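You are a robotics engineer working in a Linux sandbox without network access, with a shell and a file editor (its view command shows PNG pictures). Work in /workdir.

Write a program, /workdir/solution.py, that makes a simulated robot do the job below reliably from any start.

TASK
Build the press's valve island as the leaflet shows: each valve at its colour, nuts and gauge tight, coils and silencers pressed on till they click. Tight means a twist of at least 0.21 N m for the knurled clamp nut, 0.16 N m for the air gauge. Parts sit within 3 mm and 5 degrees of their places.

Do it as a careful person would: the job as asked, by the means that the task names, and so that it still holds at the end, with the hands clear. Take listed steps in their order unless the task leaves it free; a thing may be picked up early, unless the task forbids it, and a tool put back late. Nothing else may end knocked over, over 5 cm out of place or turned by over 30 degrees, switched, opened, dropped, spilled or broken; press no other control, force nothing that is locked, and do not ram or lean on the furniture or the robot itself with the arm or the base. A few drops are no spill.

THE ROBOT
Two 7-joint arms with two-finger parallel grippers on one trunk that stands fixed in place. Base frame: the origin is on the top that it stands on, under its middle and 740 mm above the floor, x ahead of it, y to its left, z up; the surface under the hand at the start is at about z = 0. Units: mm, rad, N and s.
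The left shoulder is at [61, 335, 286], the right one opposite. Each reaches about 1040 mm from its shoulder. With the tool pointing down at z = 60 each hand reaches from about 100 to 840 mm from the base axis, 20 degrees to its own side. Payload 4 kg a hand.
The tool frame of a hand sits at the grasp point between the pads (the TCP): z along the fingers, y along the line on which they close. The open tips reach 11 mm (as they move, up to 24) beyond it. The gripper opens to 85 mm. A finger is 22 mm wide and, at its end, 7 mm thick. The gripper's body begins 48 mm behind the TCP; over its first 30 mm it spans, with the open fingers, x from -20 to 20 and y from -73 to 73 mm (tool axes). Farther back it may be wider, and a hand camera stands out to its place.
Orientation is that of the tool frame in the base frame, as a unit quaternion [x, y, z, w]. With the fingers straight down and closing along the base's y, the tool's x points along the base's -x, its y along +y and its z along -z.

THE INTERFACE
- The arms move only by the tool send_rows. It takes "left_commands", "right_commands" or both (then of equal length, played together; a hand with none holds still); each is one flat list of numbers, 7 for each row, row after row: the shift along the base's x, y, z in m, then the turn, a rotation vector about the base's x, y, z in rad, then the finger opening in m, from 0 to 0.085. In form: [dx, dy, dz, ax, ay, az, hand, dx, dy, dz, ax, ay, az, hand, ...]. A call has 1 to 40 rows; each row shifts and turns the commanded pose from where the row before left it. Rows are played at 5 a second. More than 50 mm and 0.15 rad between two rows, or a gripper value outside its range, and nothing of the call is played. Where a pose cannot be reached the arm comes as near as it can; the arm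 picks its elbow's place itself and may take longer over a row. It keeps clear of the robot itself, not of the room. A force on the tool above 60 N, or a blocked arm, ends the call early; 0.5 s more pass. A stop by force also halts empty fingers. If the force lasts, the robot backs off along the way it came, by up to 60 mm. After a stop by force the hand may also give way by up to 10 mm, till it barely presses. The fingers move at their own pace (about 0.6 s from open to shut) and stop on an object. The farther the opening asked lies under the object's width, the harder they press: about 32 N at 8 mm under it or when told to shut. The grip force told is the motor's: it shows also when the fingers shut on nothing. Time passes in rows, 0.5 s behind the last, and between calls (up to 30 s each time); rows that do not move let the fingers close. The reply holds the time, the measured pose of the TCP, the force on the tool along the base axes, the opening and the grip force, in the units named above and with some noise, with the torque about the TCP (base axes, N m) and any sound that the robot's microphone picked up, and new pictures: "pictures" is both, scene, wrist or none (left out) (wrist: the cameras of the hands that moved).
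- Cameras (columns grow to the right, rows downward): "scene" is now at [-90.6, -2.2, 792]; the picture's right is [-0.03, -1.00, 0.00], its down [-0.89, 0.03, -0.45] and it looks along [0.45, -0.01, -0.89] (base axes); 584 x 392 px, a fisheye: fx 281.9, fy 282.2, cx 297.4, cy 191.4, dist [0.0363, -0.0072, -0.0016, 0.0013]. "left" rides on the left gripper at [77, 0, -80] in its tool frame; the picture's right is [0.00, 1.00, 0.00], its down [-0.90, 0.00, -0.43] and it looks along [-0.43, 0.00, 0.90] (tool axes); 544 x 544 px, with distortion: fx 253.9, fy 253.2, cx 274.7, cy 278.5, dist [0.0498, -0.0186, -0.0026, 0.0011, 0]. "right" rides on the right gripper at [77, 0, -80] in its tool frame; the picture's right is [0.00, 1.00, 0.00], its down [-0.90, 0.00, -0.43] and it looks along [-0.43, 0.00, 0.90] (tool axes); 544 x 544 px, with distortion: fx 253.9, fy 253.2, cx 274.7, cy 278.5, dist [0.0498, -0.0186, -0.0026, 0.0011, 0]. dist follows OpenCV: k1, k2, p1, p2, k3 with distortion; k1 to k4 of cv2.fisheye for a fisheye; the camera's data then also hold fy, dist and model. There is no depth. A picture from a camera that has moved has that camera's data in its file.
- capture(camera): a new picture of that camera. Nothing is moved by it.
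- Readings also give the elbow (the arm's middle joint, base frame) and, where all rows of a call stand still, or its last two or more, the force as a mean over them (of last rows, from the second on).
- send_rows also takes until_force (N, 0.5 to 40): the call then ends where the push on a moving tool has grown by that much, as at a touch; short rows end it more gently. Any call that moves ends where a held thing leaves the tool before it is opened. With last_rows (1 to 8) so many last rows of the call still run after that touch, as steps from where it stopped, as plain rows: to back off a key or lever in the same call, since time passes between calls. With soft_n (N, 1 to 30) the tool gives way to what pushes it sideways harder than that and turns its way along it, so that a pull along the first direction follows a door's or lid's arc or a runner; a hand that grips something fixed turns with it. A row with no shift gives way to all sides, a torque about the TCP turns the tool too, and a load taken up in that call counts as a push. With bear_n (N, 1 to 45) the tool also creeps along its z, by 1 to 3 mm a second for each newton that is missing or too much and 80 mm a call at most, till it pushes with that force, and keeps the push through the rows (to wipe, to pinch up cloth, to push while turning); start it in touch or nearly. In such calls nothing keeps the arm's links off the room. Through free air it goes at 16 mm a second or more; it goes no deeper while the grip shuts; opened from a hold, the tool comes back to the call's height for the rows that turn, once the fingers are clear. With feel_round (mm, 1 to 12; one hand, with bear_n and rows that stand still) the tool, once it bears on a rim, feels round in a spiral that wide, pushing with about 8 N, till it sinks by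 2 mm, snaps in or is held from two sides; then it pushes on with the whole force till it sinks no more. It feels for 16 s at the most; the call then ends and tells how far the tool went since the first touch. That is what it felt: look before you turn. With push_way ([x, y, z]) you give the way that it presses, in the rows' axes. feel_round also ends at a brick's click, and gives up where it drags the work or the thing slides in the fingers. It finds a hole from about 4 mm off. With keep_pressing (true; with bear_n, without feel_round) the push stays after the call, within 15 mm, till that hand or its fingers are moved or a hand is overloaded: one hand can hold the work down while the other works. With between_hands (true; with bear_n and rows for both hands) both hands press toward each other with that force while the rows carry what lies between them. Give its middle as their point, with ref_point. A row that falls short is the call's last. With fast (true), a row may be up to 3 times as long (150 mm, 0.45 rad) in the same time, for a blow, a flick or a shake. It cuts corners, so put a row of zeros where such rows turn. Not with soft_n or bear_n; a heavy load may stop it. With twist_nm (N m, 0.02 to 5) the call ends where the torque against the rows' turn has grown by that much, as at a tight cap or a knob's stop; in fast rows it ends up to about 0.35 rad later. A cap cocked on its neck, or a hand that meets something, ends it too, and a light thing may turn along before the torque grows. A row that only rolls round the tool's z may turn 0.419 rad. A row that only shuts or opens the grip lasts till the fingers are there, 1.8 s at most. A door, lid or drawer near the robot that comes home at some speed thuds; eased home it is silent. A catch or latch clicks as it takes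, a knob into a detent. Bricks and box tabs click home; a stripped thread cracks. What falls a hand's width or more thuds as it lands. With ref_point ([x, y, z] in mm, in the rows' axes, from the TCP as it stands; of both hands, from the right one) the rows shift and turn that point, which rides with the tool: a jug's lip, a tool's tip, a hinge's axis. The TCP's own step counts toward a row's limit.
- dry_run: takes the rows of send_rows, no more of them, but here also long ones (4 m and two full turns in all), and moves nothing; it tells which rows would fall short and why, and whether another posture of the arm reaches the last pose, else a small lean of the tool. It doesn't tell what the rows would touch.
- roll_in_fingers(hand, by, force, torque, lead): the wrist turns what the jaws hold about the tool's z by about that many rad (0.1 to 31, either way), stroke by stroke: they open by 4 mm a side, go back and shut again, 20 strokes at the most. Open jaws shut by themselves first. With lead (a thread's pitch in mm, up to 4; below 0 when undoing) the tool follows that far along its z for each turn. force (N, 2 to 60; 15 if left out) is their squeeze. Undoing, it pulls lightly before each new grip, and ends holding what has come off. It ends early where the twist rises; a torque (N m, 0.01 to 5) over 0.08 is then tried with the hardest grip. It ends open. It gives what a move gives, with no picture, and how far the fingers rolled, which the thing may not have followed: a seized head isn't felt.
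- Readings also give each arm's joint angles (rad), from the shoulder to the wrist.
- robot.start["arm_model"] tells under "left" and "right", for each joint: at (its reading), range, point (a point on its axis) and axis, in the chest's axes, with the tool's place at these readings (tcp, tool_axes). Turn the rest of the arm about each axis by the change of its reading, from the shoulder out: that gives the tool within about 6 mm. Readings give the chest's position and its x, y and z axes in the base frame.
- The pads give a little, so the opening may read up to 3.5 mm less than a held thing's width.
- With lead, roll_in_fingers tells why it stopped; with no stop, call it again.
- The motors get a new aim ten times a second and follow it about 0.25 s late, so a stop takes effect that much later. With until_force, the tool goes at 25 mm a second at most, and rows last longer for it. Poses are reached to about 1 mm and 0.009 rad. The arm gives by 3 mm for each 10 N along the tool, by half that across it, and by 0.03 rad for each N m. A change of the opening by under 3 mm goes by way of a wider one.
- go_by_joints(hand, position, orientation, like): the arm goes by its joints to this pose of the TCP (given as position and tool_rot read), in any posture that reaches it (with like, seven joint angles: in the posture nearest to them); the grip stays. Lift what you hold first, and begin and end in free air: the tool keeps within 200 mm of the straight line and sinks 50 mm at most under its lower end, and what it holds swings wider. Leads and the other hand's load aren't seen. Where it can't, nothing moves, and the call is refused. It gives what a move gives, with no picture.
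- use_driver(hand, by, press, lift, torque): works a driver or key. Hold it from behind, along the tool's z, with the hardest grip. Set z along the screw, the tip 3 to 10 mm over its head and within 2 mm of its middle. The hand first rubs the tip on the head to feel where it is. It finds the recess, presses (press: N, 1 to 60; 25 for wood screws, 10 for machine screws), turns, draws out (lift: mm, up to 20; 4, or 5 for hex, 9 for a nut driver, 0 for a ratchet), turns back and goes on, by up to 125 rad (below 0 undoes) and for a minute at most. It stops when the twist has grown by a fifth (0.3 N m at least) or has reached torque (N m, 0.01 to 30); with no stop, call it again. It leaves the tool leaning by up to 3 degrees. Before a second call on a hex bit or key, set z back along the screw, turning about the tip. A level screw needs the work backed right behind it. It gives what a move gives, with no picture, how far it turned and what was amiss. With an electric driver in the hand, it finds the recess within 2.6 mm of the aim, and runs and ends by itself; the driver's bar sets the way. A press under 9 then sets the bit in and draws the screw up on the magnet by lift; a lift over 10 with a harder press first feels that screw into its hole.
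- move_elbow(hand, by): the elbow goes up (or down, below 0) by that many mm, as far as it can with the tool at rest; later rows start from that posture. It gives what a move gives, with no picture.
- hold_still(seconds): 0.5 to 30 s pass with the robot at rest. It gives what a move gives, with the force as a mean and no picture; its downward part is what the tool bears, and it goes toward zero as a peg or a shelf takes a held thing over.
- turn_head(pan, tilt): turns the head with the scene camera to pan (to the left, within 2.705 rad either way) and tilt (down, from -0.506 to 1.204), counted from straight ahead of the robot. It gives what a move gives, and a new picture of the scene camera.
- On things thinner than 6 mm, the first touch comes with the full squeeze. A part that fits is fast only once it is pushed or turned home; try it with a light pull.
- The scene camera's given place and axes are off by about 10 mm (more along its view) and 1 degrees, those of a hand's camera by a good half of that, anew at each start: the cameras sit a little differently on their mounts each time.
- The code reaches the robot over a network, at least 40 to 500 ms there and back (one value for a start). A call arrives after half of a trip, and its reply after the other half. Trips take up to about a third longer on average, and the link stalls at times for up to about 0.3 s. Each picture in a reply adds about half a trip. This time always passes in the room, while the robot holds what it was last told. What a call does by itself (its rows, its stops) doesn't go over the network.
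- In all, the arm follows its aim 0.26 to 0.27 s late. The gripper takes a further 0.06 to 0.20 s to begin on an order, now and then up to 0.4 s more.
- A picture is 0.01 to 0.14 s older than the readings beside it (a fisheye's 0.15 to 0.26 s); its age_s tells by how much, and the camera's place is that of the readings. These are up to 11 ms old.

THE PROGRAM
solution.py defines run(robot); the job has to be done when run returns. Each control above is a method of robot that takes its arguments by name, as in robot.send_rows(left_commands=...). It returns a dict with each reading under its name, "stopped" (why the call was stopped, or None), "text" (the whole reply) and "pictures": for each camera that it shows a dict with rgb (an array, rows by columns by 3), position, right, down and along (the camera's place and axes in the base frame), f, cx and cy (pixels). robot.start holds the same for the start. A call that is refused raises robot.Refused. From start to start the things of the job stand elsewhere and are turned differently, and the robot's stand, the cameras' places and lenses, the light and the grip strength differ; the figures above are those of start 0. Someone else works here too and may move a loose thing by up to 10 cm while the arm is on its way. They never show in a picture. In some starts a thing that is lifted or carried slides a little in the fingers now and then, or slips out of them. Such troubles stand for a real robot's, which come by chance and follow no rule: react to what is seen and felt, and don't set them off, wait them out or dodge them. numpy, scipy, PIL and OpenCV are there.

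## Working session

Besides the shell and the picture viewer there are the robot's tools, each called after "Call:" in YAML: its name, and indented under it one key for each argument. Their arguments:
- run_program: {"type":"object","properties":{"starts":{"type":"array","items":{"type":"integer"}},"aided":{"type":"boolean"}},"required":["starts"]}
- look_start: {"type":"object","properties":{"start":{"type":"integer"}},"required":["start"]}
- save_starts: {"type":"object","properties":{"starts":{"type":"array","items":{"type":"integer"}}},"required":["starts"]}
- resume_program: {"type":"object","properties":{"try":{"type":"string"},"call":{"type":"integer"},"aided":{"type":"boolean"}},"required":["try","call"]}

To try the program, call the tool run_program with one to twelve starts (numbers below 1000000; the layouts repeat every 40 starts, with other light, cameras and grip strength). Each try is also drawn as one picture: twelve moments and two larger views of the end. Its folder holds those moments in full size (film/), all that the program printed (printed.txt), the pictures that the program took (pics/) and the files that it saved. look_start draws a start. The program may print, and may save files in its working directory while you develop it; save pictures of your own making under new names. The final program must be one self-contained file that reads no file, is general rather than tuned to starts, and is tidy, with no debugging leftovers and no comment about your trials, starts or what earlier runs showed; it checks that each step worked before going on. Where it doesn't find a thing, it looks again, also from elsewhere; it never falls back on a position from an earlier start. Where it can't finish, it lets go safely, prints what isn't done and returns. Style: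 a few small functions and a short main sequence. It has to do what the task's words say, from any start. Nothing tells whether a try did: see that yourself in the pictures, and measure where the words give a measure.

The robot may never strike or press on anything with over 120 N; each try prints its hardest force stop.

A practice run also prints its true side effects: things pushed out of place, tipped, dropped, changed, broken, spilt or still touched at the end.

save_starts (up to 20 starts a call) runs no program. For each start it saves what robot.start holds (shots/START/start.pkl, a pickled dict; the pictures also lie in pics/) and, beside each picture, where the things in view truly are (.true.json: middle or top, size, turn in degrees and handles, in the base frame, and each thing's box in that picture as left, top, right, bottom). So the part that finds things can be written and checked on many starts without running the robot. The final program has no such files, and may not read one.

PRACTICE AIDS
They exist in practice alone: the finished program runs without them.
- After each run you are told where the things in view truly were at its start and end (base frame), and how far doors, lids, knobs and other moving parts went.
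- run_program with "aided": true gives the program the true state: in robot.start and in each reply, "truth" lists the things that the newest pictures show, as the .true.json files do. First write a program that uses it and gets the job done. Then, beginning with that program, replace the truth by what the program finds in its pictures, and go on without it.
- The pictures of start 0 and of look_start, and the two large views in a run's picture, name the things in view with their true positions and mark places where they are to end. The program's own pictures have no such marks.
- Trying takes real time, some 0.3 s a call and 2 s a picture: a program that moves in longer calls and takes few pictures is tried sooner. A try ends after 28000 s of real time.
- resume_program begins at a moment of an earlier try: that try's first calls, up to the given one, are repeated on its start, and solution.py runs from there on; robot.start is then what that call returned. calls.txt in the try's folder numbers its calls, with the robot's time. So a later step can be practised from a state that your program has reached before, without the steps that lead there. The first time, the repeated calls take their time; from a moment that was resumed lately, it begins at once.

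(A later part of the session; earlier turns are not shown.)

```bash
cd /workdir && cat src/d_models.py src/e_see.py
```

```text
# ---------------------------------------------------------------- shapes of the things

YELLOW, RED, GREEN, BLUE, BLACK, WHITE, PALE, HOLE, GREY, ANY = range(10)


@dataclass(eq=False)
class Solid:
    """A convex piece of one colour: a lower and an upper outline."""
    low: np.ndarray
    high: np.ndarray
    colour: int = GREY

    def __post_init__(self):
        self.corners = np.r_[self.low, self.high]
        self.middle = self.corners.mean(0)

    def skin(self, spacing):
        """Points all over the surface."""
        def between(a, b):
            return np.linspace(a, b, int(norm(a - b, axis=-1).max() / spacing) + 2).reshape(-1, 3)
        low, high = (between(r, np.roll(r, 1, 0)) for r in (self.low, self.high))
        points = np.r_[between(low, high), between(low, low.mean(0) + 0 * low), between(high, high.mean(0) + 0 * high)]
        return points[np.unique(np.round((points - self.middle) / spacing * 1.2), axis=0, return_index=True)[1]]


def prism(outline, z0, z1, colour, at):
    low, high = (np.c_[outline + at, np.full(len(outline), z)] for z in (z0, z1))
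    return Solid(low, high, colour)


def box(x, y, z0, z1, colour=GREY, at=(0, 0)):
    return prism(np.array([(-x, -y), (x, -y), (x, y), (-x, y)]) / 2, z0, z1, colour, at)


def rod(diameter, z0, z1, colour=GREY, at=(0, 0)):
    angles = np.arange(24) * pi / 12
    return prism(np.c_[np.cos(angles), np.sin(angles)] * diameter / 2, z0, z1, colour, at)


def spots(diameter, z, places, colour=HOLE):
    return [rod(diameter, z, z, colour, at) for at in places]


def fingertip(gap):
    """How far the fingertips reach beyond the TCP at this opening."""
    return np.sqrt(57.15 ** 2 - (gap / 2 - 4.9) ** 2) - 32


def finger_solids(gap):
    """The gripper as its own camera sees it, in the tool's frame."""
    tip, solids = fingertip(gap), [box(44, 76, -100, -52)]
    for side in (-1, 1):
        y = side * gap / 2
        solids += [box(24, 15, tip - 39, tip + 1, at=(0, y + side * 7)),
                   Solid(box(40, 72, -90, -90, at=(0, side * 40)).low,
                         box(36, 36, tip - 39, tip - 39, at=(0, y + side * 17)).low)]
    return solids


PLAY = 10.0


@cache
def hand_skin(width):
    """Points on the fingers, swept from this width to PLAY more, and points on the rest of the hand."""
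    tip, wide = fingertip(width), width + PLAY
    fingers = [box(22, PLAY / 2 + thick, tip - to, tip - since, at=(0, side * (width / 2 + PLAY / 4 + thick / 2)))
               for side in (-1, 1) for thick, since, to in ((7.5, 0, 6), (13, 6, 40))]
    body = [box(32, wide + 60, tip - 58, tip - 42), box(34, 132, -92, tip - 58), box(92, 76, -160, -85, at=(-9, 0)),
            box(96, 84, -175, -82, at=(48, 0)), rod(92, -340, -160)]
    return np.concatenate([s.skin(5) for s in fingers]), np.concatenate([s.skin(17) for s in body])


@dataclass(eq=False)
class Hold:
    """A way to pinch a thing: along which of its axes, at what height, over what width and how deep at most."""
    axis: str
    height: float
    width: float
    deepest: float = 12

    def __post_init__(self):
        closing = {"x": turned("z", pi / 2), "y": np.eye(4), "z": turned("x", pi / 2)}[self.axis]
        pads = [(0, depth) for depth in (12, 9, 6, 4, 3) if depth <= self.deepest] + [(-6, 5), (6, 5)]
        aside, depth, face, lean, flip = np.array([(*pad, *angles) for pad in pads for angles in product(
            np.arange(4) * pi / 2, radians(np.arange(-60, 61, 15)), (0, pi))]).T
        tips = np.c_[aside - 11 * np.sin(lean), 0 * aside, 11 * abs(np.sin(lean)) - depth]
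        self.grasps = (pose((0, 0, self.height)) @ closing @ turned("y", face) @ pose(tips) @ turned("y", lean)
                       @ DOWN @ turned("z", flip) @ pose((0, 0, -fingertip(self.width))))
        self.costs = 4 / depth + abs(aside) / 6 + abs(lean) / 2
        self.straight = self.grasps[self.costs.argmin()]


@dataclass(eq=False)
class Kind:
    """A sort of thing. Its frame: z up from its foot."""
    name: str
    solids: list
    tilts: tuple = ((0, 0),)
    folds: int = 1
    holds: tuple = ()
    stride: float = 15
    even: bool = False

    def __post_init__(self):
        self.corners = np.concatenate([s.corners for s in self.solids])
        self.colours = np.array([ANY] + [s.colour for s in self.solids])
        self.middle = (self.corners.min(0) + self.corners.max(0)) / 2
        self.half = self.corners.max(0) - self.middle
        self.radius = norm(self.corners - self.middle, axis=1).max()
        self.resting = list(self.rests())
        self.twins = turned("z", np.arange(self.folds) * 2 * pi / self.folds)
        if self.even:
            flip = pose(self.middle) @ turned("x", pi) @ pose(-self.middle)
            self.twins = np.r_[self.twins, self.twins @ flip]

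    def twin(self, T, like):
        """Of the poses that leave the thing as it is at T, the one that is turned most like the other."""
        return max(T @ self.twins, key=lambda twin: np.sum(twin[:3, :3] * like[:3, :3]))

    def apart(self, a, b):
        """Distance and angle between two poses of the thing."""
        b = self.twin(b, a)
        angle = norm(step(a, b)[3:]) if self.folds < 24 else np.arccos(np.clip(a[:3, 2] @ b[:3, 2], -1, 1))
        return norm(apply(a - b, self.middle)), angle

    def tilt(self, T):
        return np.arccos(np.clip(abs(T[..., 2, 2]) if self.even else T[..., 2, 2], -1, 1))

    def rested(self, T, z=0.0):
        return raised(T, z - apply(T, self.corners)[:, 2].min())

    def rests(self):
        """The ways it can rest on the table, with its middle over the origin."""
        for about_x, about_y in self.tilts:
            span = 360 if (about_x % 180 or about_y % 180) and not self.even else 360 / self.folds
            for yaw in np.arange(0, span, self.stride):
                yield self.rested(turned("z", radians(yaw)) @ pose(turn=radians((about_x, about_y, 0)))
                                  @ pose(-self.middle))


def valve(name, colour):
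    return Kind(name + " valve", [box(22, 56, 0, 13), box(22, 56, 13, 30, colour), rod(8, 30, 48, GREY, (0, 14))],
                ((0, 0), (0, 90), (0, -90), (90, 0), (-90, 0), (158, 0)), 1, (Hold("y", 19, 56), Hold("x", 19, 22)))


def round_part(name, solids, *holds):
    return Kind(name, solids, ANY_WAY, 24, holds)


ANY_WAY = ((0, 0), (0, 90), (0, 180))
PIN_HOLES, STUD_HOLES = ((0, -20), (0, 20)), ((-100, 0), (100, 0))
PLATE = Kind("throttle plate", [box(22, 56, 0, 12, YELLOW), *spots(4.8, 12.1, [(0, y) for y in range(-20, 21, 10)]),
                                *spots(4.8, -0.1, PIN_HOLES)],
             ANY_WAY, 2, (Hold("y", 6, 56), Hold("x", 6, 22), Hold("z", 6, 12)))
VALVES = {RED: valve("red", RED), GREEN: valve("green", GREEN), BLUE: valve("blue", BLUE),
          YELLOW: valve("yellow", YELLOW)}
BAR = Kind("clamp bar", [box(224, 18, 0, 10, BLACK), *spots(9, 10.1, STUD_HOLES, ANY),
                         *spots(9, -0.1, STUD_HOLES, ANY)],
           ((0, 0), (90, 0)), 2, (Hold("y", 5, 18), Hold("z", 5, 10)), stride=4, even=True)
NUT = round_part("clamp nut", [rod(16, 0, 4, YELLOW), rod(28, 4, 14, YELLOW), *spots(8.6, 14.1, [0]),
                               *spots(8.6, -0.1, [0])], Hold("y", 9, 28, 6), Hold("z", 7, 14))
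COIL = round_part("coil", [rod(22, 0, 22, BLACK), rod(11, 22, 29, BLACK), rod(11, 29, 32, ANY)],
                  Hold("y", 16, 22), Hold("z", 16, 32))
SILENCER = round_part("silencer", [rod(7, 0, 14, BLACK), rod(15.5, 14, 19.5, BLACK), rod(16, 19.5, 46.9, PALE),
                                   rod(15.5, 47, 47, WHITE)], Hold("y", 33, 16), Hold("z", 23.5, 47))
GAUGE = round_part("air gauge", [rod(8, 0, 8, YELLOW), rod(15, 8, 15.9, YELLOW), rod(38, 16, 16, GREY),
                                 rod(39.4, 16, 36, BLACK), rod(36.4, 36.1, 36.1, WHITE)],
                   Hold("y", 27, 40, 6), Hold("z", 18, 36))
PARTS = [PLATE, *VALVES.values(), BAR, NUT, COIL, SILENCER, GAUGE]

RACK = Kind("rack", [box(37, 180, 0, 18, WHITE)], folds=2, stride=5)
RACK_HOLES = [(SILENCER, (0, 65, 4)), (SILENCER, (0, 15, 4)), (GAUGE, (0, -50, 10))]
LEAFLET = Kind("leaflet", [box(213 - 0.73 * z, 436, z, z + 15, at=(94.5 + 0.145 * z, 0)) for z in range(0, 270, 15)])
ROBOT = Kind("robot", [rod(104, 0, 150), box(90, 64, 0, 800, at=(-25, 0)),
                       *(rod(96, 0, 700, at=(60, y)) for y in (-330, 330))])
STATIONS, STUDS = (60, 20, -20, -60), ((-14, 100), (-14, -100))
GAUGE_PORT, FITTINGS = (0, 154.7), ((25, -157.7), (-25, -157.7))
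MANIFOLD = Kind("manifold", [
    box(112, 420, 0, 6), box(89, 358, 6, TOP, WHITE), box(14, 134, 10, 26, at=(52, 0)), rod(18, TOP, 44, at=GAUGE_PORT),
    *(rod(7, TOP, 96, at=at) for at in STUDS), *(rod(14, TOP, 50, at=at) for at in FITTINGS),
    *(rod(4, TOP, 55, at=at) for at in product((-20, 20), STATIONS))])


@dataclass(eq=False)
class Thing:
    kind: Kind
    T: np.ndarray
    quality: float = 1.0
    gain: float = 0.0
    shown: float = 1.0

    @property
    def merit(self):
        return self.gain * self.quality * (1.1 if self.kind.tilt(self.T) < 0.3 else 1)

    @property
    def middle(self):
        return apply(self.T, self.kind.middle)[0]

    def overlaps(self, other):
        return any((abs(apply(inv(a.T), b.middle) - a.kind.middle) < a.kind.half + (4, 4, 20 if a.kind is RACK else 4)).all()
                   for a, b in ((self, other), (other, self)))


# ---------------------------------------------------------------- recognising things

BENCH = ((-370, -670), (470, 670))
GRAIN = 1.75


def paint(canvas, solids, T, view, project=None):
    """Fills each solid's outline with its number, the far ones first."""
    eye = (inv(T) @ view.T)[2, 3]
    for number, solid in sorted(enumerate(solids, 1), key=lambda s: -abs(s[1].middle[2] - eye)):
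        pixels = (project or view.project)(apply(T, solid.corners))
        cv2.fillConvexPoly(canvas, cv2.convexHull(np.int32(16 * np.clip(pixels, -3e4, 3e4))), number, shift=4)
    return canvas


def silhouette(view, solids, T, margin):
    canvas = paint(np.zeros(view.grey.shape, np.uint8), solids, T, view)
    return cv2.dilate(canvas, np.ones((2 * margin + 1,) * 2)) > 0


def on_bench(manifold, points, margin=0):
    local = apply(inv(manifold), points)[..., :2]
    return ((local > np.add(BENCH[0], margin)) & (local < np.subtract(BENCH[1], margin))).all(-1)


def bare_table(view, free):
    """The colour that the empty table would have at each pixel."""
    small, free = view.rgb[2::4, 2::4].clip(1), free[2::4, 2::4]
    table = np.median(small[free] if free.sum() > 200 else small, axis=0 if free.sum() > 200 else (0, 1)) + 0 * small
    for sigma in (14, 9, 6):
        ratio = np.log(small / table)
        alike = np.float32(free & (abs(ratio.mean(2)) < 0.22) & (np.ptp(ratio, axis=2) < 0.12))[..., None]
        sums = cv2.GaussianBlur(np.dstack([small * alike, alike]), (0, 0), sigma)
        table = (sums[..., :3] + 0.02 * table) / (sums[..., 3:] + 0.02)
    return cv2.resize(table, view.grey.shape[::-1])


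def filled(image, radius):
    """The image without its dark spots up to this radius; dark strips stay."""
    lines = [cv2.line(np.zeros((2 * radius + 1,) * 2, np.uint8), np.int32(radius - end), np.int32(radius + end), 1)
             for end in np.round(radius * turned("z", np.arange(8) * pi / 8)[:, :2, 0])]
    return np.min([cv2.morphologyEx(image, cv2.MORPH_CLOSE, line) for line in lines], axis=0).clip(0.05)


def read_colours(view, manifold, fixtures):
    """Adds to a view how much each pixel looks like each colour (-1 to 1), judged against the table's grey."""
    pixels = grid(*map(np.arange, view.grey.shape))[..., ::-1]
    view.hidden = np.zeros(view.grey.shape, bool)
    if view.hand is not None:
        view.hidden = silhouette(view, finger_solids(view.gap), view.hand, 2)
    view.free = on_bench(manifold, view.ground(pixels)) & ~view.hidden
    for thing in fixtures:
        view.free &= ~silhouette(view, thing.kind.solids, thing.T, 2)
    view.tone = view.rgb / bare_table(view, view.free)
    r, g, b = np.moveaxis(cv2.GaussianBlur(view.tone, (0, 0), 0.6), 2, 0)

    def excess(more, less):
        return (more - less) / (more + less + 0.25)

    hues = np.dstack([np.minimum(excess(g, b) - 0.15, excess(r, b) - 0.2), excess(r, 1.4 * np.maximum(g, b)) - 0.1,
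                      excess(g, np.maximum(r, b)) - 0.13, excess(b, np.maximum(r, g)) - 0.13]) / 0.08
    hues[..., RED] = np.minimum(hues[..., RED], -hues[..., YELLOW])
    plain, level = -hues.max(2), (r + g + b) / 3
    greys = np.dstack([(0.68 - level) / 0.14, (level - 1.17) / 0.17, (level - 1.03).clip(-0.05) / 0.25, 0 * level])
    greys = np.minimum(greys, plain[..., None])
    holes = (0.82 - level / filled(level, int(7 * view.K[0, 0] / view.T[2, 3]))) / 0.12
    hues[..., YELLOW] = np.minimum(hues[..., YELLOW], -holes)
    view.colours = np.dstack([hues, greys[..., :3], holes, greys[..., 3], 0 * level]).clip(-1, 1)
    view.colours[view.hidden] = 0
    return view


def outline(view, kind, T):
    """Points on the edges that the thing would show, their outward directions, and the colours in and outside."""
    labels = paint(np.zeros(view.grey.shape, np.uint8), kind.solids, T, view)
    found = []
    for number, solid in enumerate(kind.solids, 1):
        corners = view.project(apply(T, solid.corners))
        ring = cv2.convexHull(np.float32(corners), returnPoints=False)[:, 0]
        ring = np.r_[ring, ring[0]]
        sides = np.diff(corners[ring], axis=0)
        run = np.r_[0, np.cumsum(norm(sides, axis=1))]
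        at = np.arange(0.5, run[-1], max(2, run[-1] / 200))
        points = np.stack([np.interp(at, run, c) for c in solid.corners[ring].T], 1)
        normals = sides[np.searchsorted(run, at) - 1] @ [[0, -1], [1, 0]]
        found.append(np.c_[points, normals / norm(normals, axis=1, keepdims=True), np.full(len(at), number)])
    found = np.concatenate(found)
    pixels = view.project(apply(T, found[:, :3]))
    framed = ((pixels > 4) & (pixels < np.subtract(labels.shape[::-1], 5))).all(1)
    found, pixels = found[framed], pixels[framed]
    inner, outer = (tuple(np.int32(np.round(pixels + d * found[:, 3:5])).T[::-1]) for d in (-0.7, 1.8))
    colours = kind.colours[np.c_[labels[inner], labels[outer]]]
    telling = (labels[inner] == found[:, 5]) & (colours[:, 0] != colours[:, 1])
    keep = telling & ~view.hidden[outer] & ~view.hidden[inner]
    return found[keep, :3], found[keep, 3:5], colours[keep], keep.sum() / max(telling.sum() + (~framed).sum(), 1)


def edge_strength(view, pixels, normals, colours, offsets):
    """Along each normal, how clearly an edge between the two colours lies at each offset (0 to 1)."""
    def across(image, half):
        return (lookup(image, pixels[:, None] + normals[:, None] * (offsets[:, None] + half))
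                - lookup(image, pixels[:, None] + normals[:, None] * (offsets[:, None] - half)))

    slope = norm(across(view.tone, 0.7), axis=2)
    peak = cv2.dilate(slope, np.ones((1, 7))) + 1e-6
    change = np.take_along_axis(across(view.colours, 1.6), colours[:, None], 2)
    fitting = (change[..., 1] - change[..., 0]).clip(0, 1)
    return (slope / peak) ** 4 * peak ** 2 / (peak ** 2 + 0.15 ** 2) * (0.3 + 0.7 * fitting)


def refine(view, kind, start, freedom, frame, reach):
    """Moves a pose till the thing's edges lie on the picture's.

    freedom: how far it may be off (mm, rad), along and about the frame's axes."""
    if kind.folds == 24:
        freedom = freedom * np.r_[1, 1, 1, 1 - (start[:3, 2] @ frame[:3, :3]) ** 2]
    offsets = np.arange(-reach - 2, reach + 2.1, 0.5)
    x = np.zeros(6)

    def moved(x):
        return frame @ pose(x[..., :3] * freedom[:3], x[..., 3:] * freedom[3:]) @ inv(frame) @ start

    for spread in np.geomspace(0.7 * reach, 0.9, 4):
        points, normals, colours, _ = outline(view, kind, moved(x))
        if len(points) < 8:
            break
        pixels = view.project(apply(moved(x), points))
        slopes = ((view.project(apply(moved(x + 0.01 * np.eye(6)), points)) - pixels) * normals).sum(2).T / 0.01
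        strength, change = edge_strength(view, pixels, normals, colours, offsets) ** 2, np.zeros(6)
        for _ in range(6):
            pull = strength * np.exp(-0.5 * ((offsets - (slopes @ change)[:, None]) / spread) ** 2)
            total = pull.sum(1) + 1e-9
            weighted = slopes.T * total / (total + 0.3) / spread ** 2
            change = np.linalg.solve(weighted @ slopes + np.eye(6), weighted @ (pull @ offsets / total) - x)
        x += change
    return moved(x)


def judge(view, kind, T):
    """The thing at this pose, with how well the picture agrees (0 to 1) and how much of it that explains (mm2)."""
    points, normals, colours, shown = outline(view, kind, T)
    coloured = colours.min(1) < GREY
    if coloured.sum() < 8:
        return Thing(kind, T, 0.0, shown=0.0)
    edges = edge_strength(view, view.project(apply(T, points)), normals, colours, np.arange(-2.5, 2.6, 0.5))
    edges = np.minimum(edges[:, 3:8].max(1) / 0.35, 1)
    labels = paint(np.zeros(view.grey.shape, np.uint8), kind.solids, T, view)
    rows, columns = np.nonzero((labels > 0) & ~view.hidden)
    expected = kind.colours[labels[rows, columns]]
    agree = view.colours[rows, columns, expected]
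    mm = norm(apply(T, kind.middle)[0] - view.T[:3, 3]) / view.K[0, 0]
    gain = agree.sum() * mm ** 2 + 8 * mm * (2 * edges - 1).sum()
    quality = edges[coloured].mean() * np.clip(0.5 + agree.sum() / max((expected < GREY).sum(), 1), 0, 1)
    return Thing(kind, T, quality, gain, shown)


def examine(view, kind, T, freedom, frame=None, reach=4.0):
    frame = pose(apply(T, kind.middle)[0]) if frame is None else frame
    return judge(view, kind, refine(view, kind, T, freedom, frame, reach))


ON_TABLE = np.array([6, 6, 0, 0, 0, 0.3])


class Plan:
    """A view's colours laid out on a level plane, as if seen from above."""

    def __init__(self, view, mask, z=0.0):
        self.view, self.mask, self.z, self.reach = view, mask, z, 1.05 * view.T[2, 3]
        self.corner = view.T[:2, 3] - self.reach
        points = level_grid(*(c + np.arange(0, 2 * self.reach, GRAIN) for c in self.corner), z)
        self.colours = view.sample(view.colours, points) * self.covers(points)[..., None]

    def covers(self, points):
        pixels = self.view.project(points)
        framed = ((pixels > 1) & (pixels < np.subtract(self.mask.shape[::-1], 2))).all(-1)
        near = norm(points[..., :2] - self.view.T[:2, 3], axis=-1) < self.reach
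        return framed & near & (lookup(np.uint8(self.mask), pixels) > 0)

    def shows(self, thing):
        return thing.shown > 0.7 and self.covers(thing.middle[None, None]).all()

    def project(self, points):
        eye = self.view.T[:3, 3]
        flat = eye + (points - eye) * (eye[2] - self.z) / np.maximum(eye[2] - points[:, 2:], 20)
        return (flat[:, :2] - self.corner)[:, ::-1] / GRAIN

    def patches(self, colours):
        """Colour, middle and length of each patch of these colours, the largest first."""
        found = []
        for colour in colours:
            mask = np.uint8(cv2.GaussianBlur(self.colours[..., colour], (0, 0), 1.0) > 0.25)
            _, _, stats, middles = cv2.connectedComponentsWithStats(mask)
            for (*_, width, height, area), middle in zip(stats[1:], middles[1:]):
                if 50 < area * GRAIN ** 2 < 14000:
                    found.append((area, colour, self.corner + middle[::-1] * GRAIN, GRAIN * np.hypot(width, height)))
        return [patch[1:] for patch in sorted(found, key=lambda patch: -patch[0])]

    def slide(self, kind, T, reach):
        """Score and pose of the thing where, shifted by up to reach, it covers its colours best."""
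        pixels = self.project(apply(T, kind.corners))
        low, margin = np.int32(pixels.min(0)), int(reach / GRAIN)
        size = np.minimum(np.int32(pixels.max(0)) + 2 - low, 250)
        shape = paint(np.zeros(size[::-1], np.uint8), kind.solids, T, self.view, lambda p: self.project(p) - low)
        shift = np.float32([[1, 0, margin - low[0]], [0, 1, margin - low[1]]])
        used = np.unique(kind.colours)[:-1]
        window = cv2.warpAffine(self.colours, shift, size + 2 * margin, flags=cv2.INTER_NEAREST)[..., used]
        scores = cv2.matchTemplate(window, np.float32(kind.colours[shape][..., None] == used), cv2.TM_CCORR)
        best = np.unravel_index(scores.argmax(), scores.shape)
        return scores.max(), pose((*(np.array(best) - margin) * GRAIN, 0)) @ T

    def explain(self, kinds, at, length):
        """The thing that best explains the patch at this place."""
        guesses = []
        for kind in kinds:
            for rest in kind.resting:
                T = pose((*at, self.z)) @ rest
                T[:2, 3] += at - self.corner - self.project(apply(T, kind.middle))[0, ::-1] * GRAIN
                score, T = self.slide(kind, T, min(12 + abs(length / 2 - kind.radius), 70))
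                guesses.append((score * (1.3 if kind.tilt(T) < 0.3 else 1), T, kind))
        tried = []
        for score, T, kind in sorted(guesses, key=lambda guess: -guess[0]):
            if score <= 0 or len(tried) == 8:
                break
            if not any(k is kind and kind.apart(other, T)[1] < radians(50) for k, other in tried):
                tried.append((kind, T))
        things = [examine(self.view, kind, T, ON_TABLE) for kind, T in tried]
        return max(things, key=lambda thing: thing.merit, default=None)

    def erase(self, thing):
        shape = paint(np.zeros(self.colours.shape[:2], np.uint8), thing.kind.solids, thing.T, self.view, self.project)
        taken = cv2.dilate(shape, np.ones((5, 5))) > 0
        self.colours[taken] = np.minimum(self.colours[taken], 0)

    def things(self, kinds):
        """All things of these kinds that the plan shows."""
        found, tried, colours = [], [], {c for kind in kinds for c in kind.colours if c < PALE}
        while True:
            patches = [(colour, at, length) for colour, at, length in self.patches(colours)
                       if not any(colour == c and norm(at - p) < 5 for c, p in tried)]
            if not patches or len(tried) > 60:
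                return found
            colour, at, length = patches[0]
            tried.append((colour, at))
            thing = self.explain([k for k in kinds if colour in k.colours and length > 0.4 * k.radius], at, length)
            if thing and thing.quality > 0.55 and thing.gain > 0:
                found += [thing] if self.shows(thing) else []
                self.erase(thing)


def in_rack(view, rack):
    """The parts that stand in the rack's holes."""
    around, options = level_grid(np.arange(-14, 15), np.arange(-14, 15), 0), []
    for T in rack.T @ RACK.twins:
        score, parts = 0, []
        for kind, foot in RACK_HOLES:
            patch = view.sample(view.grey, apply(T, around + (*foot[:2], 18)))
            empty = best_match(patch, norm(around[2:-2, 2:-2], axis=-1).clip(3.5, 5.5))[0]
            part = examine(view, kind, T @ pose(foot), ON_TABLE / 8)
            score += 1 if empty > 0.8 else part.quality
            if empty <= 0.8 and part.quality > (0.65 if kind is GAUGE else 0.35):
                parts.append(part)
        options.append((score, parts))
    return max(options, key=lambda option: option[0])[1]
```

```bash
cd /workdir && cat src/f_arm.py src/g_bench.py
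```

```text
# ---------------------------------------------------------------- the arms

UPPER_ARM, FOREARM, HAND = 421.0, 314.0, 309.0
MAST = np.array([-25.0, 0])
CRUISE = 125.0


class Arm:
    def __init__(self, robot, name):
        self.robot, self.name, self.side = robot, name, 1 if name == "left" else -1
        self.shoulder = np.array([60, 330 * self.side, 286.0])
        self.parking = pose((176, 650 * self.side, 340), (0, 0, self.side * 2.8)) @ DOWN
        self.mount, self.opening, self.width, self.held = np.zeros(6), 85.0, 75.0, None
        self.note(robot.start)
        self.goal = self.T

    def note(self, reply):
        self.gap, self.stopped = reply[self.name + "_finger_gap"], reply["stopped"] or ""
        self.T = pose(reply[self.name + "_position"], Rotation.from_quat(reply[self.name + "_tool_rot"]).as_rotvec())
        self.clicked = bool(re.search("heard.*(snap|click)", reply["text"]))

    def call(self, control, **arguments):
        try:
            reply = getattr(self.robot, control)(**arguments)
        except self.robot.Refused as refusal:
            raise Blocked(f"the robot refused: {refusal}") from None
        self.note(reply)
        if self.held and self.gap < self.width - 5:
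            self.held = None
            raise Slipped("it slipped out of the fingers")
        return reply

    def send(self, steps, **options):
        rows = np.c_[np.array(steps) * [1e-3, 1e-3, 1e-3, 1, 1, 1], np.full(len(steps), self.opening / 1000)]
        return self.call("send_rows", **{self.name + "_commands": rows.ravel().tolist()}, **options)

    def stay(self, rows=2, **options):
        return self.send(np.zeros((rows, 6)), **options)

    def set_fingers(self, opening):
        if opening != self.opening:
            self.opening = opening
            self.stay(3)

    def open(self, width):
        """Opens the fingers enough for a thing of this width."""
        self.held, self.width = None, width
        self.set_fingers(width + PLAY)

    def grip(self, thing):
        """Closes the fingers on a thing, whose pose is given in the tool's frame."""
        self.set_fingers(max(self.width - 10, 0))
        if abs(self.gap - self.width) > 3.5:
            raise Blocked("the fingers did not close on it")
        self.held = thing

    def rise(self):
        if not self.held:
            self.open(self.width)
        self.settle(hovering(self.T, self.skin()), 5)

    def let_go(self):
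        self.open(self.width)
        if lean(self.T) > 0.1:
            self.shift(self.T @ pose((0, 0, -15)), 8)
        self.rise()

    def screw(self, torque, lead, undo):
        """Turns what is between the fingers till it takes this torque. Tells whether it did."""
        self.held = self.opening = None
        if undo:
            self.call("roll_in_fingers", hand=self.name, by=-8, force=30, lead=-lead)
        for _ in range(6):
            self.call("roll_in_fingers", hand=self.name, by=31, force=15, torque=torque, lead=lead)
            if "torque asked for" in self.stopped:
                return True
        return False

    def look(self):
        picture = self.stay(pictures="wrist")["pictures"][self.name]
        return View(picture, self.T, self.gap, self.mount)

    def shift(self, goal, stride=30.0, **options):
        """Moves in a straight line, so many mm a row. Tells whether a touch ended the move."""
        way = step(self.T, goal)
        rows = int(max(norm(way[:3]) / stride, norm(way[3:]) / 0.12)) + 1
        for done in range(0, rows, 40):
            self.send([way / rows] * min(40, rows - done), **options)
            if "force" in self.stopped or "blocked" in self.stopped:
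                return True
        return False

    def settle(self, goal, within=0.7, **options):
        """Moves till the readings agree with the goal."""
        for attempt in range(5):
            miss = norm(step(self.T, goal) * (1, 1, 0.7, 100, 100, 100))
            if miss < within * (1 + attempt / 4):
                return
            if self.shift(goal, **options):
                raise Blocked("the hand met something")
        if miss > within + 3:
            raise Blocked("the hand does not get there")

    def joints(self, T):
        """Joint angles for these poses with the elbow up (signs of the left arm)."""
        wrist = T[..., :3, 3] - HAND * T[..., :3, 2] - self.shoulder
        span = np.clip(norm(wrist, axis=-1), 120, UPPER_ARM + FOREARM - 0.1)
        bearing = np.arctan2(wrist[..., 1], wrist[..., 0])
        lift = (np.arctan2(norm(wrist[..., :2], axis=-1), wrist[..., 2])
                - np.arccos((UPPER_ARM ** 2 + span ** 2 - FOREARM ** 2) / (2 * UPPER_ARM * span)))
        elbow = np.arccos((span ** 2 - UPPER_ARM ** 2 - FOREARM ** 2) / (2 * UPPER_ARM * FOREARM))
        R = turned("y", -lift - elbow) @ turned("z", -bearing) @ T
        way = np.where(R[..., 0, 2] < 0, -1, 1)
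        return np.stack([-bearing, lift, 0 * lift, elbow, np.arctan2(way * R[..., 1, 2], way * R[..., 0, 2]),
                         way * np.arccos(R[..., 2, 2].clip(-1, 1)),
                         np.arctan2(-way * R[..., 2, 1], way * R[..., 2, 0])], -1)

    def tool(self, q):
        """The poses that these joint angles give."""
        return (pose(self.shoulder) @ turned("z", -q[..., 0]) @ turned("y", q[..., 1]) @ pose((0, 0, UPPER_ARM))
                @ turned("y", q[..., 3]) @ pose((0, 0, FOREARM)) @ turned("z", q[..., 4]) @ turned("y", q[..., 5])
                @ turned("z", q[..., 6] + pi) @ pose((0, 0, HAND)))

    def strain(self, low, high):
        """How hard it is to work between these lower and upper poses; infinite where out of reach."""
        both = np.stack([low, high])
        q, wrist = self.joints(both), (both[..., :3, 3] - HAND * both[..., :3, 2] - self.shoulder)[..., :2]
        mast = MAST - self.shoulder[:2]
        passing = norm(wrist * np.clip(wrist @ mast / (wrist ** 2).sum(-1), 0, 1)[..., None] - mast, axis=-1)
        room = np.stack([(2.5 - q[..., 3]) / 0.15, (q[..., 3] - 0.3) / 0.4, (1.99 - abs(q[..., 5])) / 0.2,
                         (2.95 - abs(q[..., 6])) / 0.4, (passing - 80) / 40, (2.6 - abs(q[..., 0])) / 0.3,
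                         (0.9 - abs(q - q[::-1]).max(-1)) / 0.3]).min(1)
        return np.where(room.min(0) > 0, ((1 - room.clip(0, 1)) ** 2).sum(0) + 0.3 * abs(q[0, ..., 4]), np.inf)

    def effort(self, T):
        """How far the joints have to turn to reach these poses."""
        return abs(self.joints(T) - self.joints(self.T)).max(-1)

    def swing(self, T):
        like = self.joints(T) * np.resize([self.side, 1], 7)
        self.call("go_by_joints", hand=self.name, position=T[:3, 3].tolist(), like=like.tolist(),
                  orientation=Rotation.from_matrix(T[:3, :3]).as_quat().tolist())
        if norm(self.T[:3, 3] - T[:3, 3]) > 15:
            raise Blocked("the arm stopped on its way")

    def skin(self):
        """Points on the fingers and what they hold, and points on the rest of the hand."""
        fingers, body = hand_skin(self.width)
        if self.held:
            fingers = np.r_[fingers, *(apply(self.held.T, solid.skin(6)) for solid in self.held.kind.solids)]
        return fingers, body


def hovering(T, skin):
    """These poses, raised till they pass over all that stands on the manifold."""
    lowest = (T[..., 2, :3] @ np.concatenate(skin).T).min(-1) + T[..., 2, 3]
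    return pose(np.multiply.outer(np.maximum(CRUISE - lowest, 0), (0, 0, 1))) @ T


def lean(T):
    return np.arccos(np.clip(-T[..., 2, 2], -1, 1))


# ---------------------------------------------------------------- what is on the bench, and moving about over it

class Relief:
    """Height maps of the things (1 mm a cell), widened by growing margins."""
    CORNER, SIZE = np.array([-400, -950]), (1400, 1900)

    def __init__(self, things):
        heights, self.maps = np.zeros(self.SIZE, np.int16), []
        for corners in sorted((apply(t.T, s.corners) for t in things for s in t.kind.solids), key=lambda c: max(c[:, 2])):
            cells = cv2.convexHull(np.int32(corners[:, :2] - self.CORNER)[:, ::-1].copy())
            cv2.fillConvexPoly(heights, cells, round(max(corners[:, 2])))
        for margin in range(1, 23):
            heights = cv2.dilate(heights, cv2.getStructuringElement(margin % 2, (3, 3)))
            if margin in (2, 6, 12, 22):
                self.maps.append(heights)

    def cells(self, points):
        return np.ravel_multi_index(tuple(np.int32(points[..., k] - self.CORNER[k]) for k in (0, 1)), self.SIZE, "clip")

    def crowding(self, T, skin):
        """How near the hand comes to things on its way down to these poses; infinite where it would touch."""
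        cost = np.zeros(len(T))
        for points, maps in zip(skin, (self.maps, self.maps[1:])):
            points = apply(np.float32(T), np.float32(points))
            cells, under = self.cells(points), points[..., 2] - 1.4
            for heights, price in zip(maps, (np.inf, 0.8, 0.3)):
                cost = np.maximum(cost, np.where((heights.take(cells) > under).any(-1), price, 0))
        return cost

    def room(self, points):
        """The distance from these points to the nearest thing."""
        return cv2.distanceTransform(np.uint8(self.maps[0] == 0), cv2.DIST_L2, 3).take(self.cells(points))


STANCES = (pose(turn=grid(*[radians([-30, -15, 0, 15, 30])] * 2, (0,)).reshape(-1, 3))[:, None]
           @ turned("z", np.arange(24) * pi / 12) @ DOWN).reshape(-1, 4, 4)
FOLDING = np.array([0, 1, 0, 1, 1, 1, 0])


class Bench:
    def __init__(self, robot):
        self.robot, self.arms = robot, [Arm(robot, "left"), Arm(robot, "right")]
        self.arm, self.manifold, self.leaflet, self.rack = self.arms[0], None, None, None
        self.loose, self.fitted, self.shunned = [], [], []
        self.lost, self.trouble = None, None

    @contextmanager
    def trying(self):
        """Notes what goes wrong in a step, so that the next try can do better."""
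        try:
            yield
        except Failed as why:
            self.trouble = why
            if isinstance(why, Blocked):
                self.shunned.append((self.arm, self.arm.goal))
            if isinstance(why, Slipped):
                self.lost = self.arm.T[:3, 3] * (1, 1, 0)

    @property
    def fixtures(self):
        leaflet = pose(self.manifold[:3, 3]) @ self.leaflet
        return [Thing(MANIFOLD, self.manifold), Thing(LEAFLET, leaflet), Thing(ROBOT, np.eye(4)), *self.fitted]

    def over_manifold(self, point):
        return (abs(apply(inv(self.manifold), point)[0, :2]) < (80, 220)).all()

    def known(self, kind):
        return [thing for thing in self.loose if thing.kind is kind]

    def relief(self, without=None):
        return Relief([thing for thing in [*self.fixtures, *self.loose, self.rack] if thing and thing is not without])

    def rate(self, T, skin, relief):
        """For each arm, the cost of working at each of these poses; infinite where it cannot."""
        costs, fit = np.full((2, *T.shape[:-2]), np.inf), lean(T) < radians(61)
        crowding = relief.crowding(T[fit], skin)
        fit[fit] = crowding < np.inf
        low, high = T[fit], hovering(T[fit], skin)
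        for arm, cost in zip(self.arms, costs if len(low) else ()):
            shunned = sum((norm((low - bad)[:, :2, 3], axis=1) < 30) & (norm((low - bad)[:, :3, :3], axis=(1, 2)) < 0.5)
                          for by, bad in self.shunned if by is arm)
            cost[fit] = (crowding[crowding < np.inf] + arm.strain(low, high) + 2 * lean(low)
                         + 0.08 * arm.effort(high) + 0.3 * (arm is not self.arm) + 3 * shunned)
        return costs

    def easiest(self, T, skin, relief, arms, extra=0):
        """The one of these arms and the one of these poses that cost least."""
        costs = (self.rate(T, skin, relief) + extra)[[self.arms.index(arm) for arm in arms]]
        if costs.min() == np.inf:
            raise Failed("no hand can get there")
        arm, best = np.unravel_index(costs.argmin(), costs.shape)
        return arms[arm], T[best]

    def use(self, arm):
        if arm is not self.arm:
            self.travel(self.arm.parking)
            self.arm = arm

    def travel(self, goal):
        """Takes the hand to the goal, folding the arm in on the way where it would touch something."""
        arm, relief = self.arm, self.relief()
        arm.goal = goal
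        start, end, tucked = arm.joints(np.array([arm.T, goal, arm.parking]))
        if abs(end - start).max() < 0.2:
            return arm.settle(goal, 1.5)
        for first, last in sorted(product((0, 0.3, 0.6, 1), repeat=2), key=sum):
            stops = [start, start + first * FOLDING * (tucked - start), end + last * FOLDING * (tucked - end), end]
            legs = [(a, b) for a, b in zip(stops, stops[1:]) if abs(a - b).max() > 1e-6]
            path = raised(arm.tool(np.concatenate([np.linspace(*leg, 40) for leg in legs])), -8)
            crowding = relief.crowding(path, arm.skin())
            if crowding.max() <= max(crowding[0], crowding[-1], 0.3):
                break
        for a, b in legs:
            for q in np.linspace(a, b, int(abs(a - b)[0] / 1.2) + 2)[1:]:
                arm.swing(arm.tool(q))

    def aim_camera(self, target, distance, ray=(-0.12, 0), side=None, arms=None):
        """Brings a camera to see the target along this ray (tool axes), if possible from this side of the hand."""
        T, skin = STANCES.copy(), hand_skin(75)
        T[:, :3, 3] = target - T[:, :3, :3] @ (CAMERA + distance * np.array([*ray, 1]))
        extra = 0 if side is None else -2 * T[:, :2, 0] @ side
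        arm, T = self.easiest(hovering(T, skin), skin, self.relief(), arms or self.arms, extra)
        self.use(arm)
        arm.open(75)
        self.travel(T)

    def look(self):
        return read_colours(self.arm.look(), self.manifold, self.fixtures)

    def observe(self):
        """Takes a picture and brings the list of loose things up to date. Returns those that it shows."""
        view = self.look()
        plan = Plan(view, view.free)
        if self.rack is None:
            racks = [rack for rack in Plan(view, view.free).things([RACK]) if rack.quality > 0.7 and rack.shown > 0.9]
            self.rack = racks[0] if racks else None
        seen, racked, unseen = [], [], []
        if self.rack:
            plan.erase(self.rack)
            rack = examine(view, RACK, self.rack.T, ON_TABLE / 3)
            self.rack = rack if rack.shown > 0.6 and rack.quality > 0.7 else self.rack
            racked = [part for part in in_rack(view, self.rack) if plan.shows(part)]
        for old in self.loose:
            new = examine(view, old.kind, old.T, ON_TABLE)
            if not plan.shows(new):
                unseen.append(old)
            elif new.quality > 0.55 and not (self.rack and self.rack.overlaps(new)):
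                seen.append(new)
        for thing in seen + racked:
            if thing in racked or norm((thing.middle - self.arm.T[:3, 3])[:2]) > 60:
                plan.erase(thing)
        seen += [thing for thing in plan.things(PARTS) if not (self.rack and self.rack.overlaps(thing))]
        self.loose = []
        for thing in racked + sorted(seen, key=lambda thing: -thing.merit) + unseen:
            if not any(map(thing.overlaps, self.loose)):
                self.loose.append(thing)
        return [thing for thing in self.loose if thing not in unseen]
```

```bash
cd /workdir && cat src/h_job.py
```

```text
# ---------------------------------------------------------------- getting one's bearings

SIGHTS = [(300, (-0.15, 0), None), (200, (-0.3, 0.4), (0, 1)), (200, (0.1, -0.2), (1, 0)),
          (280, (-0.3, -0.5), (0, -1)), (200, (-0.3, 0.1), (-1, 0))]
LOOKOUTS = level_grid((-290, -120, 120, 350), (-600, -360, -120, 120, 360, 600), 0).reshape(-1, 3)


def find_manifold(bench):
    """Clears the head camera's view and finds the manifold and the leaflet roughly."""
    for arm in bench.arms:
        arm.settle(raised(arm.T, max(0, 330 - arm.T[2, 3])), 30)
        arm.swing(arm.parking)
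    for pan, tilt in ((0, 1.15), (0.25, 1.0), (-0.25, 1.0), (0, 0.85)):
        view = View(bench.robot.turn_head(pan=pan, tilt=tilt)["pictures"]["scene"])
        manifold = locate_manifold(view)
        leaflet = None if manifold is None else locate_leaflet(view, manifold)
        if leaflet is not None:
            bench.manifold, bench.leaflet = manifold, pose(-manifold[:3, 3]) @ leaflet
            return
    raise Failed("the manifold and its leaflet are not to be seen")


def calibrate(bench, arm):
    """Measures the manifold's pose and how this hand's camera is mounted, from several sides."""
    sightings = []
    for distance, ray, side in 2 * SIGHTS:
        with bench.trying():
            bench.aim_camera(apply(bench.manifold, np.array([0, 0, TOP]))[0], distance, ray, side, [arm])
            sightings += see_ports(arm.look(), bench.manifold, 18 if sightings else 50)
        if sightings:
            bench.manifold, arm.mount, misfit = adjust(sightings, bench.manifold)
            if len(sightings) >= len(SIGHTS) and misfit < 0.6:
                return
    raise Failed(f"the {arm.name} camera does not show the manifold clearly")


def read_labels(bench):
    """The valves in the order of the colour labels on the manifold's front."""
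    labels = apply(bench.manifold, grid((-44.5,), STATIONS, (18, 20, 22))[0])
    for side in ((-1, 0), (-0.8, 0.6), (-0.8, -0.6)):
        with bench.trying():
            bench.aim_camera(labels.mean((0, 1)), 200, (-0.5, 0), side)
            view = bench.look()
            scores = view.sample(view.colours, labels).mean(1)
            order = max(permutations(VALVES), key=lambda order: scores[range(4), order].sum())
            if scores[range(4), order].min() > 0:
                return [VALVES[colour] for colour in order]
    raise Failed("the colour labels cannot be read")


def search(bench, kinds, near):
    """Looks over the bench, beginning near this point, till it knows a part for each entry of kinds."""
    places = apply(bench.manifold, LOOKOUTS)
    places = [near, *sorted(places, key=lambda place: norm(place - near))]
    for place in places:
        if all(len(bench.known(kind)) >= kinds.count(kind) for kind in kinds):
            return
        with bench.trying():
            bench.aim_camera(place, 340)
            bench.observe()


def survey(bench):
    """Looks over the bench around the manifold, from left to right."""
    places = apply(bench.manifold, level_grid((-120, 150), (360, 120, -120, -360), 0))
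    for place in places.swapaxes(0, 1).reshape(-1, 3):
        with bench.trying():
            bench.aim_camera(place, 340)
            bench.observe()


# ---------------------------------------------------------------- taking a part and setting it down

TILTS = np.concatenate([DOWN @ turned(axis, radians(np.arange(-60, 61, 15))) for axis in "xy"])
SPOTS = level_grid(np.arange(130, 600, 25), np.arange(-250, 251, 25), 0).reshape(-1, 3)
UNMOVED, SLIDING = np.array([[0.05, 0.05, 0.05, 0, 0.002, 0.002], [0.05, 0.05, 3, 0, 0.1, 0.002]])


def setting(kind, held, width):
    """For each tilt of the hand and each pose in it: the cost of setting the part down so, and the hand's height."""
    T = TILTS[:, None] @ held
    foot = (T[..., 2, :3] @ kind.corners.T).min(-1) + T[..., 2, 3]
    hand = (TILTS[:, 2, :3] @ np.concatenate(hand_skin(width)).T).min(-1)[:, None] - 2
    return 3 * kind.tilt(T) + 0.2 * np.maximum(foot - hand, 0) + lean(TILTS)[:, None] ** 2, -np.minimum(foot, hand)


def choose_grasp(bench, seat):
    """The best part, arm, width and hand pose: for going straight to the seat, or else by way of the table."""
    options, kind, everything = [], seat.kind, bench.relief()
    reliefs = {thing: bench.relief(without=thing) for thing in bench.known(kind)}
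    for hold in kind.holds:
        skin, grasps = hand_skin(hold.width), hold.grasps
        onward = np.minimum(bench.rate(seat.T @ kind.twins[:, None] @ grasps, skin, everything).min(1),
                            8 + setting(kind, inv(grasps), hold.width)[0].min(0))
        for thing, relief in reliefs.items():
            T = thing.T @ kind.twins[:, None] @ grasps
            costs = bench.rate(T, skin, relief) + onward[:, None] + hold.costs + 3 * (1 - thing.quality)
            arm, *best = np.unravel_index(costs.argmin(), costs.shape)
            options.append((costs.min(), thing, bench.arms[arm], hold.width, T[*best]))
    if not options or min(cost for cost, *_ in options) == np.inf:
        raise Failed("there is none within reach")
    return min(options, key=lambda option: option[0])[1:]


def approach(bench, seat):
    """Brings a hand over a part that it has just seen from close by. Returns the part and the pose to grip it at."""
    seen, sought = [], None
    for attempt in range(6):
        thing, arm, width, goal = choose_grasp(bench, seat)
        sure = thing in seen and norm(thing.middle - sought.middle) < 70
        if sure or (lean(goal) < 0.3 and thing is not sought):
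            bench.use(arm)
            arm.open(width)
            bench.travel(hovering(goal, arm.skin()))
        else:
            bench.aim_camera(thing.middle, 200, side=turned("z", 2.4 * attempt)[:2, 0] if attempt else None, arms=[arm])
        if sure:
            return thing, goal
        seen, sought = bench.observe(), thing
    bench.loose = [other for other in bench.loose if other is not thing]
    raise Failed("it is not where it seemed to be")


def pick(bench, thing, goal):
    """Goes down round the part, checks that it is still there, grips and lifts it."""
    arm, grasp = bench.arm, inv(thing.T) @ goal
    arm.settle(hovering(goal, arm.skin()), 1.2)
    arm.settle(goal, 1.5, stride=5, until_force=5)
    seen = examine(bench.look(), thing.kind, thing.T, ON_TABLE / 2, reach=7)
    if seen.quality < 0.5 or thing.kind.apart(seen.T, thing.T)[0] > 5:
        raise Failed("it has been moved")
    arm.settle(seen.T @ grasp, 1.0, until_force=5)
    offset = apply(inv(arm.T) @ seen.T - inv(grasp), thing.kind.middle)[0]
    arm.grip(Thing(thing.kind, pose(offset * (1, 0, 1)) @ inv(grasp)))
    bench.loose.remove(thing)
    arm.rise()


def follow_held(bench):
    """Looks whether the part has slid up or down or has swung in the fingers, and returns its pose."""
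    arm, view = bench.arm, bench.look()
    kind, was = arm.held.kind, arm.T @ arm.held.T
    pads = arm.T @ pose((0, 0, fingertip(arm.width) - 4)) @ turned("y", np.arctan2(arm.T[2, 0], arm.T[2, 2]))
    same = examine(view, kind, was, UNMOVED, pads)
    slid = max((examine(view, kind, pads @ pose((0, 0, z), (0, swing, 0)) @ inv(pads) @ was, SLIDING, pads)
                for z, swing in product((-8, -4, 0, 4), (-0.15, 0, 0.15))), key=lambda thing: thing.quality)
    best = slid if slid.quality > same.quality + 0.08 else same
    arm.held = Thing(kind, inv(arm.T) @ best.T, best.quality)
    return best.T


def set_down(bench):
    """Stands the held part on a free spot that both hands reach, as nearly upright as the hand can turn it."""
    follow_held(bench)
    arm, relief, kind = bench.arm, bench.relief(), bench.arm.held.kind
    costs, heights = (values[:, 0] for values in setting(kind, arm.held.T[None], arm.width))
    spots_ = SPOTS[np.all([abs(norm((SPOTS - a.shoulder)[:, :2], axis=1) - 480) < 170 for a in bench.arms], axis=0)]
    room = relief.room(spots_)
    best, tilt = np.argsort(-room)[:20], costs.argmin()
    T = turned("z", np.arange(24) * pi / 12) @ TILTS[tilt]
    T = pose(spots_[best] + (0, 0, heights[tilt] + 2))[:, None] @ T
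    _, goal = bench.easiest(T.reshape(-1, 4, 4), arm.skin(), relief, [arm], np.repeat(-room[best].clip(0, 110) / 25, 24))
    bench.travel(hovering(goal, arm.skin()))
    arm.settle(raised(goal, 6), 1.0, stride=5, until_force=5)
    arm.shift(raised(goal, -2.5), 1.0, until_force=3)
    bench.loose.append(Thing(kind, kind.rested(arm.T @ arm.held.T)))
    arm.let_go()
    bench.observe()


# ---------------------------------------------------------------- fitting a part

ON_SEAT = np.array([0.1, 0.1, 3, 0.004, 0.004, 0.004])


@dataclass(eq=False)
class Seat:
    """Where a part goes: its pose, the height above it where it first meets its pin or hole, and how it is fastened."""
    kind: Kind
    T: np.ndarray
    entry: float
    press: float = 0
    torque: float = 0
    lead: float = 0
    thread: float = 0


def seats_on(manifold, valves):
    """The seats in the leaflet's order."""
    def at(x, y, z):
        return manifold @ pose((x, y, z), (0, 0, -pi / 2))

    return [Seat(GAUGE, at(*GAUGE_PORT, 36), 8, torque=0.22, lead=1.0, thread=4),
            *(Seat(PLATE, at(0, y, 34), 21) for y in STATIONS),
            *(Seat(kind, at(0, y, 46), 9) for kind, y in zip(valves, STATIONS)),
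            Seat(BAR, at(-14, 0, 76), 20),
            *(Seat(NUT, at(*stud, 86), 10, torque=0.3, lead=1.25, thread=6) for stud in STUDS),
            *(Seat(COIL, at(14, y, 76), 18, press=18) for y in STATIONS),
            *(Seat(SILENCER, at(*fitting, 36.5), 13.5, press=18) for fitting in FITTINGS)]


def seating_pose(bench, seat):
    """The hand's pose with the held part on its seat, or None if the hand cannot get there."""
    arm = bench.arm
    with suppress(Failed):
        return bench.easiest(seat.T @ seat.kind.twins @ inv(arm.held.T), hand_skin(arm.width), bench.relief(), [arm])[1]


def sits(seat, T, above=0.0, aside=2.0):
    """Whether a part at this pose is on its seat, or by up to so much above it."""
    miss = apply(T - seat.T, seat.kind.middle)[0]
    return (norm(miss[:2]) < aside and -3 < miss[2] < above + 2
            and seat.kind.apart(seat.T, T)[1] < aside * (0.015 if seat.kind is BAR else 0.045))


def push_home(arm, seat, goal):
    """Lowers the part till it touches, feels for the way in, and presses. Tells whether it clicked."""
    arm.settle(raised(goal, seat.entry + 5), 0.6, stride=5, until_force=5)
    arm.shift(raised(goal, -2), 1.5, until_force=4)
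    clicked = arm.clicked
    if arm.T[2, 3] > goal[2, 3] + seat.thread + 1 or (seat.press and not clicked):
        arm.stay(3, bear_n=seat.press or 8, feel_round=3, push_way=[0, 0, -1])
    return clicked or arm.clicked


def insert(bench, seat):
    """Puts the held part on its seat and keeps hold of it. Tells whether the hand could get there."""
    arm, clicked = bench.arm, False
    for attempt in range(5):
        goal = seating_pose(bench, seat)
        if goal is None:
            return False
        bench.travel(hovering(goal, arm.skin()))
        before = arm.T @ arm.held.T
        if not sits(Seat(seat.kind, before, 0), follow_held(bench)):
            continue
        goal = seat.kind.twin(seat.T, arm.T @ arm.held.T) @ inv(arm.held.T)
        arm.settle(hovering(goal, arm.skin()), 1.2)
        clicked |= push_home(arm, seat, goal)
        if sits(seat, follow_held(bench), seat.thread, 5) and (clicked or not seat.press):
            return True
        arm.rise()
    raise Failed("it does not go onto its seat")


def regrip(bench, seat, T):
    """Grips a part that stands on its seat at this pose, with the tool along its axis."""
    hold = seat.kind.holds[0]
    skin = hand_skin(hold.width)
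    arm, goal = bench.easiest(T @ seat.kind.twins @ hold.straight, skin, bench.relief(), bench.arms)
    bench.use(arm)
    arm.open(hold.width)
    bench.travel(hovering(goal, skin))
    arm.settle(hovering(goal, skin), 1.2)
    arm.settle(goal, stride=5, until_force=5)
    arm.grip(Thing(seat.kind, inv(hold.straight)))


def find_on_seat(bench, seat):
    """Lets go and looks from above. Returns the part's pose if it stands on its seat or on the way down to it."""
    bench.arm.let_go()
    if lean(bench.arm.T) > 0.3 or norm((bench.arm.T - seat.T)[:2, 3]) > 20:
        bench.aim_camera(apply(seat.T, seat.kind.middle)[0], 150, (-0.45, 0))
    view = bench.look()
    seen = max((examine(view, seat.kind, raised(seat.T, z), ON_SEAT) for z in np.arange(0, seat.entry + 3, 4)),
               key=lambda thing: thing.quality)
    return seen.T if seen.quality > 0.5 and sits(seat, seen.T, seat.entry) else None


def fetch(bench, seat, wanted):
    """Picks up a part for this seat; looks for parts first if there are fewer than wanted."""
    bench.arm.rise()
    if bench.arm.held:
        set_down(bench)
    if bench.lost is not None or not bench.known(seat.kind):
        near, bench.lost = bench.arm.T[:3, 3] * (1, 1, 0) if bench.lost is None else bench.lost, None
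        search(bench, [seat.kind] * wanted, near)
    pick(bench, *approach(bench, seat))


def fit(bench, seat, wanted):
    """Fetches a part and fixes it on its seat, trying again when something goes wrong."""
    standing, screwed = None, 0
    for _ in range(12):
        with bench.trying():
            if bench.lost is not None and bench.over_manifold(bench.lost):
                standing = find_on_seat(bench, seat)
            if standing is None:
                fetch(bench, seat, wanted)
            else:
                bench.lost = None
                regrip(bench, seat, standing)
            if (standing is None or not seat.torque) and not insert(bench, seat):
                continue
            done = not seat.torque
            if seat.torque and lean(bench.arm.T) < 0.05 and norm((bench.arm.T - seat.T)[:2, 3]) < 3:
                done, screwed = bench.arm.screw(seat.torque, seat.lead, undo=screwed > 1), screwed + 1
            standing = find_on_seat(bench, seat)
            if done and standing is not None and sits(seat, standing):
                return bench.fitted.append(Thing(seat.kind, seat.T))
            bench.trouble = "it does not sit right"
    raise Failed(f"the {seat.kind.name}: {bench.trouble}")


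def get_ready(bench):
    """Finds the manifold, the cameras' mounts and the parts. Returns the seats to be filled."""
    find_manifold(bench)
    for arm in bench.arms[::-1]:
        calibrate(bench, arm)
    seats = seats_on(bench.manifold, read_labels(bench))
    survey(bench)
    return seats


def stand_back(bench):
    """Puts down what is still held and takes the hand away."""
    with bench.trying():
        bench.arm.rise()
        if bench.arm.held:
            set_down(bench)
    with bench.trying():
        if bench.manifold is not None:
            bench.travel(bench.arm.parking)


def run(robot):
    bench, seats = Bench(robot), None
    try:
        seats = get_ready(bench)
        while seats:
            fit(bench, seats[0], sum(seat.kind is seats[0].kind for seat in seats))
            seats.pop(0)
        print("The valve island is built.")
    except Failed as why:
        print(f"Stopped: {why}. Not fitted:", ", ".join(seat.kind.name for seat in seats) if seats else "every part")
    stand_back(bench)
```

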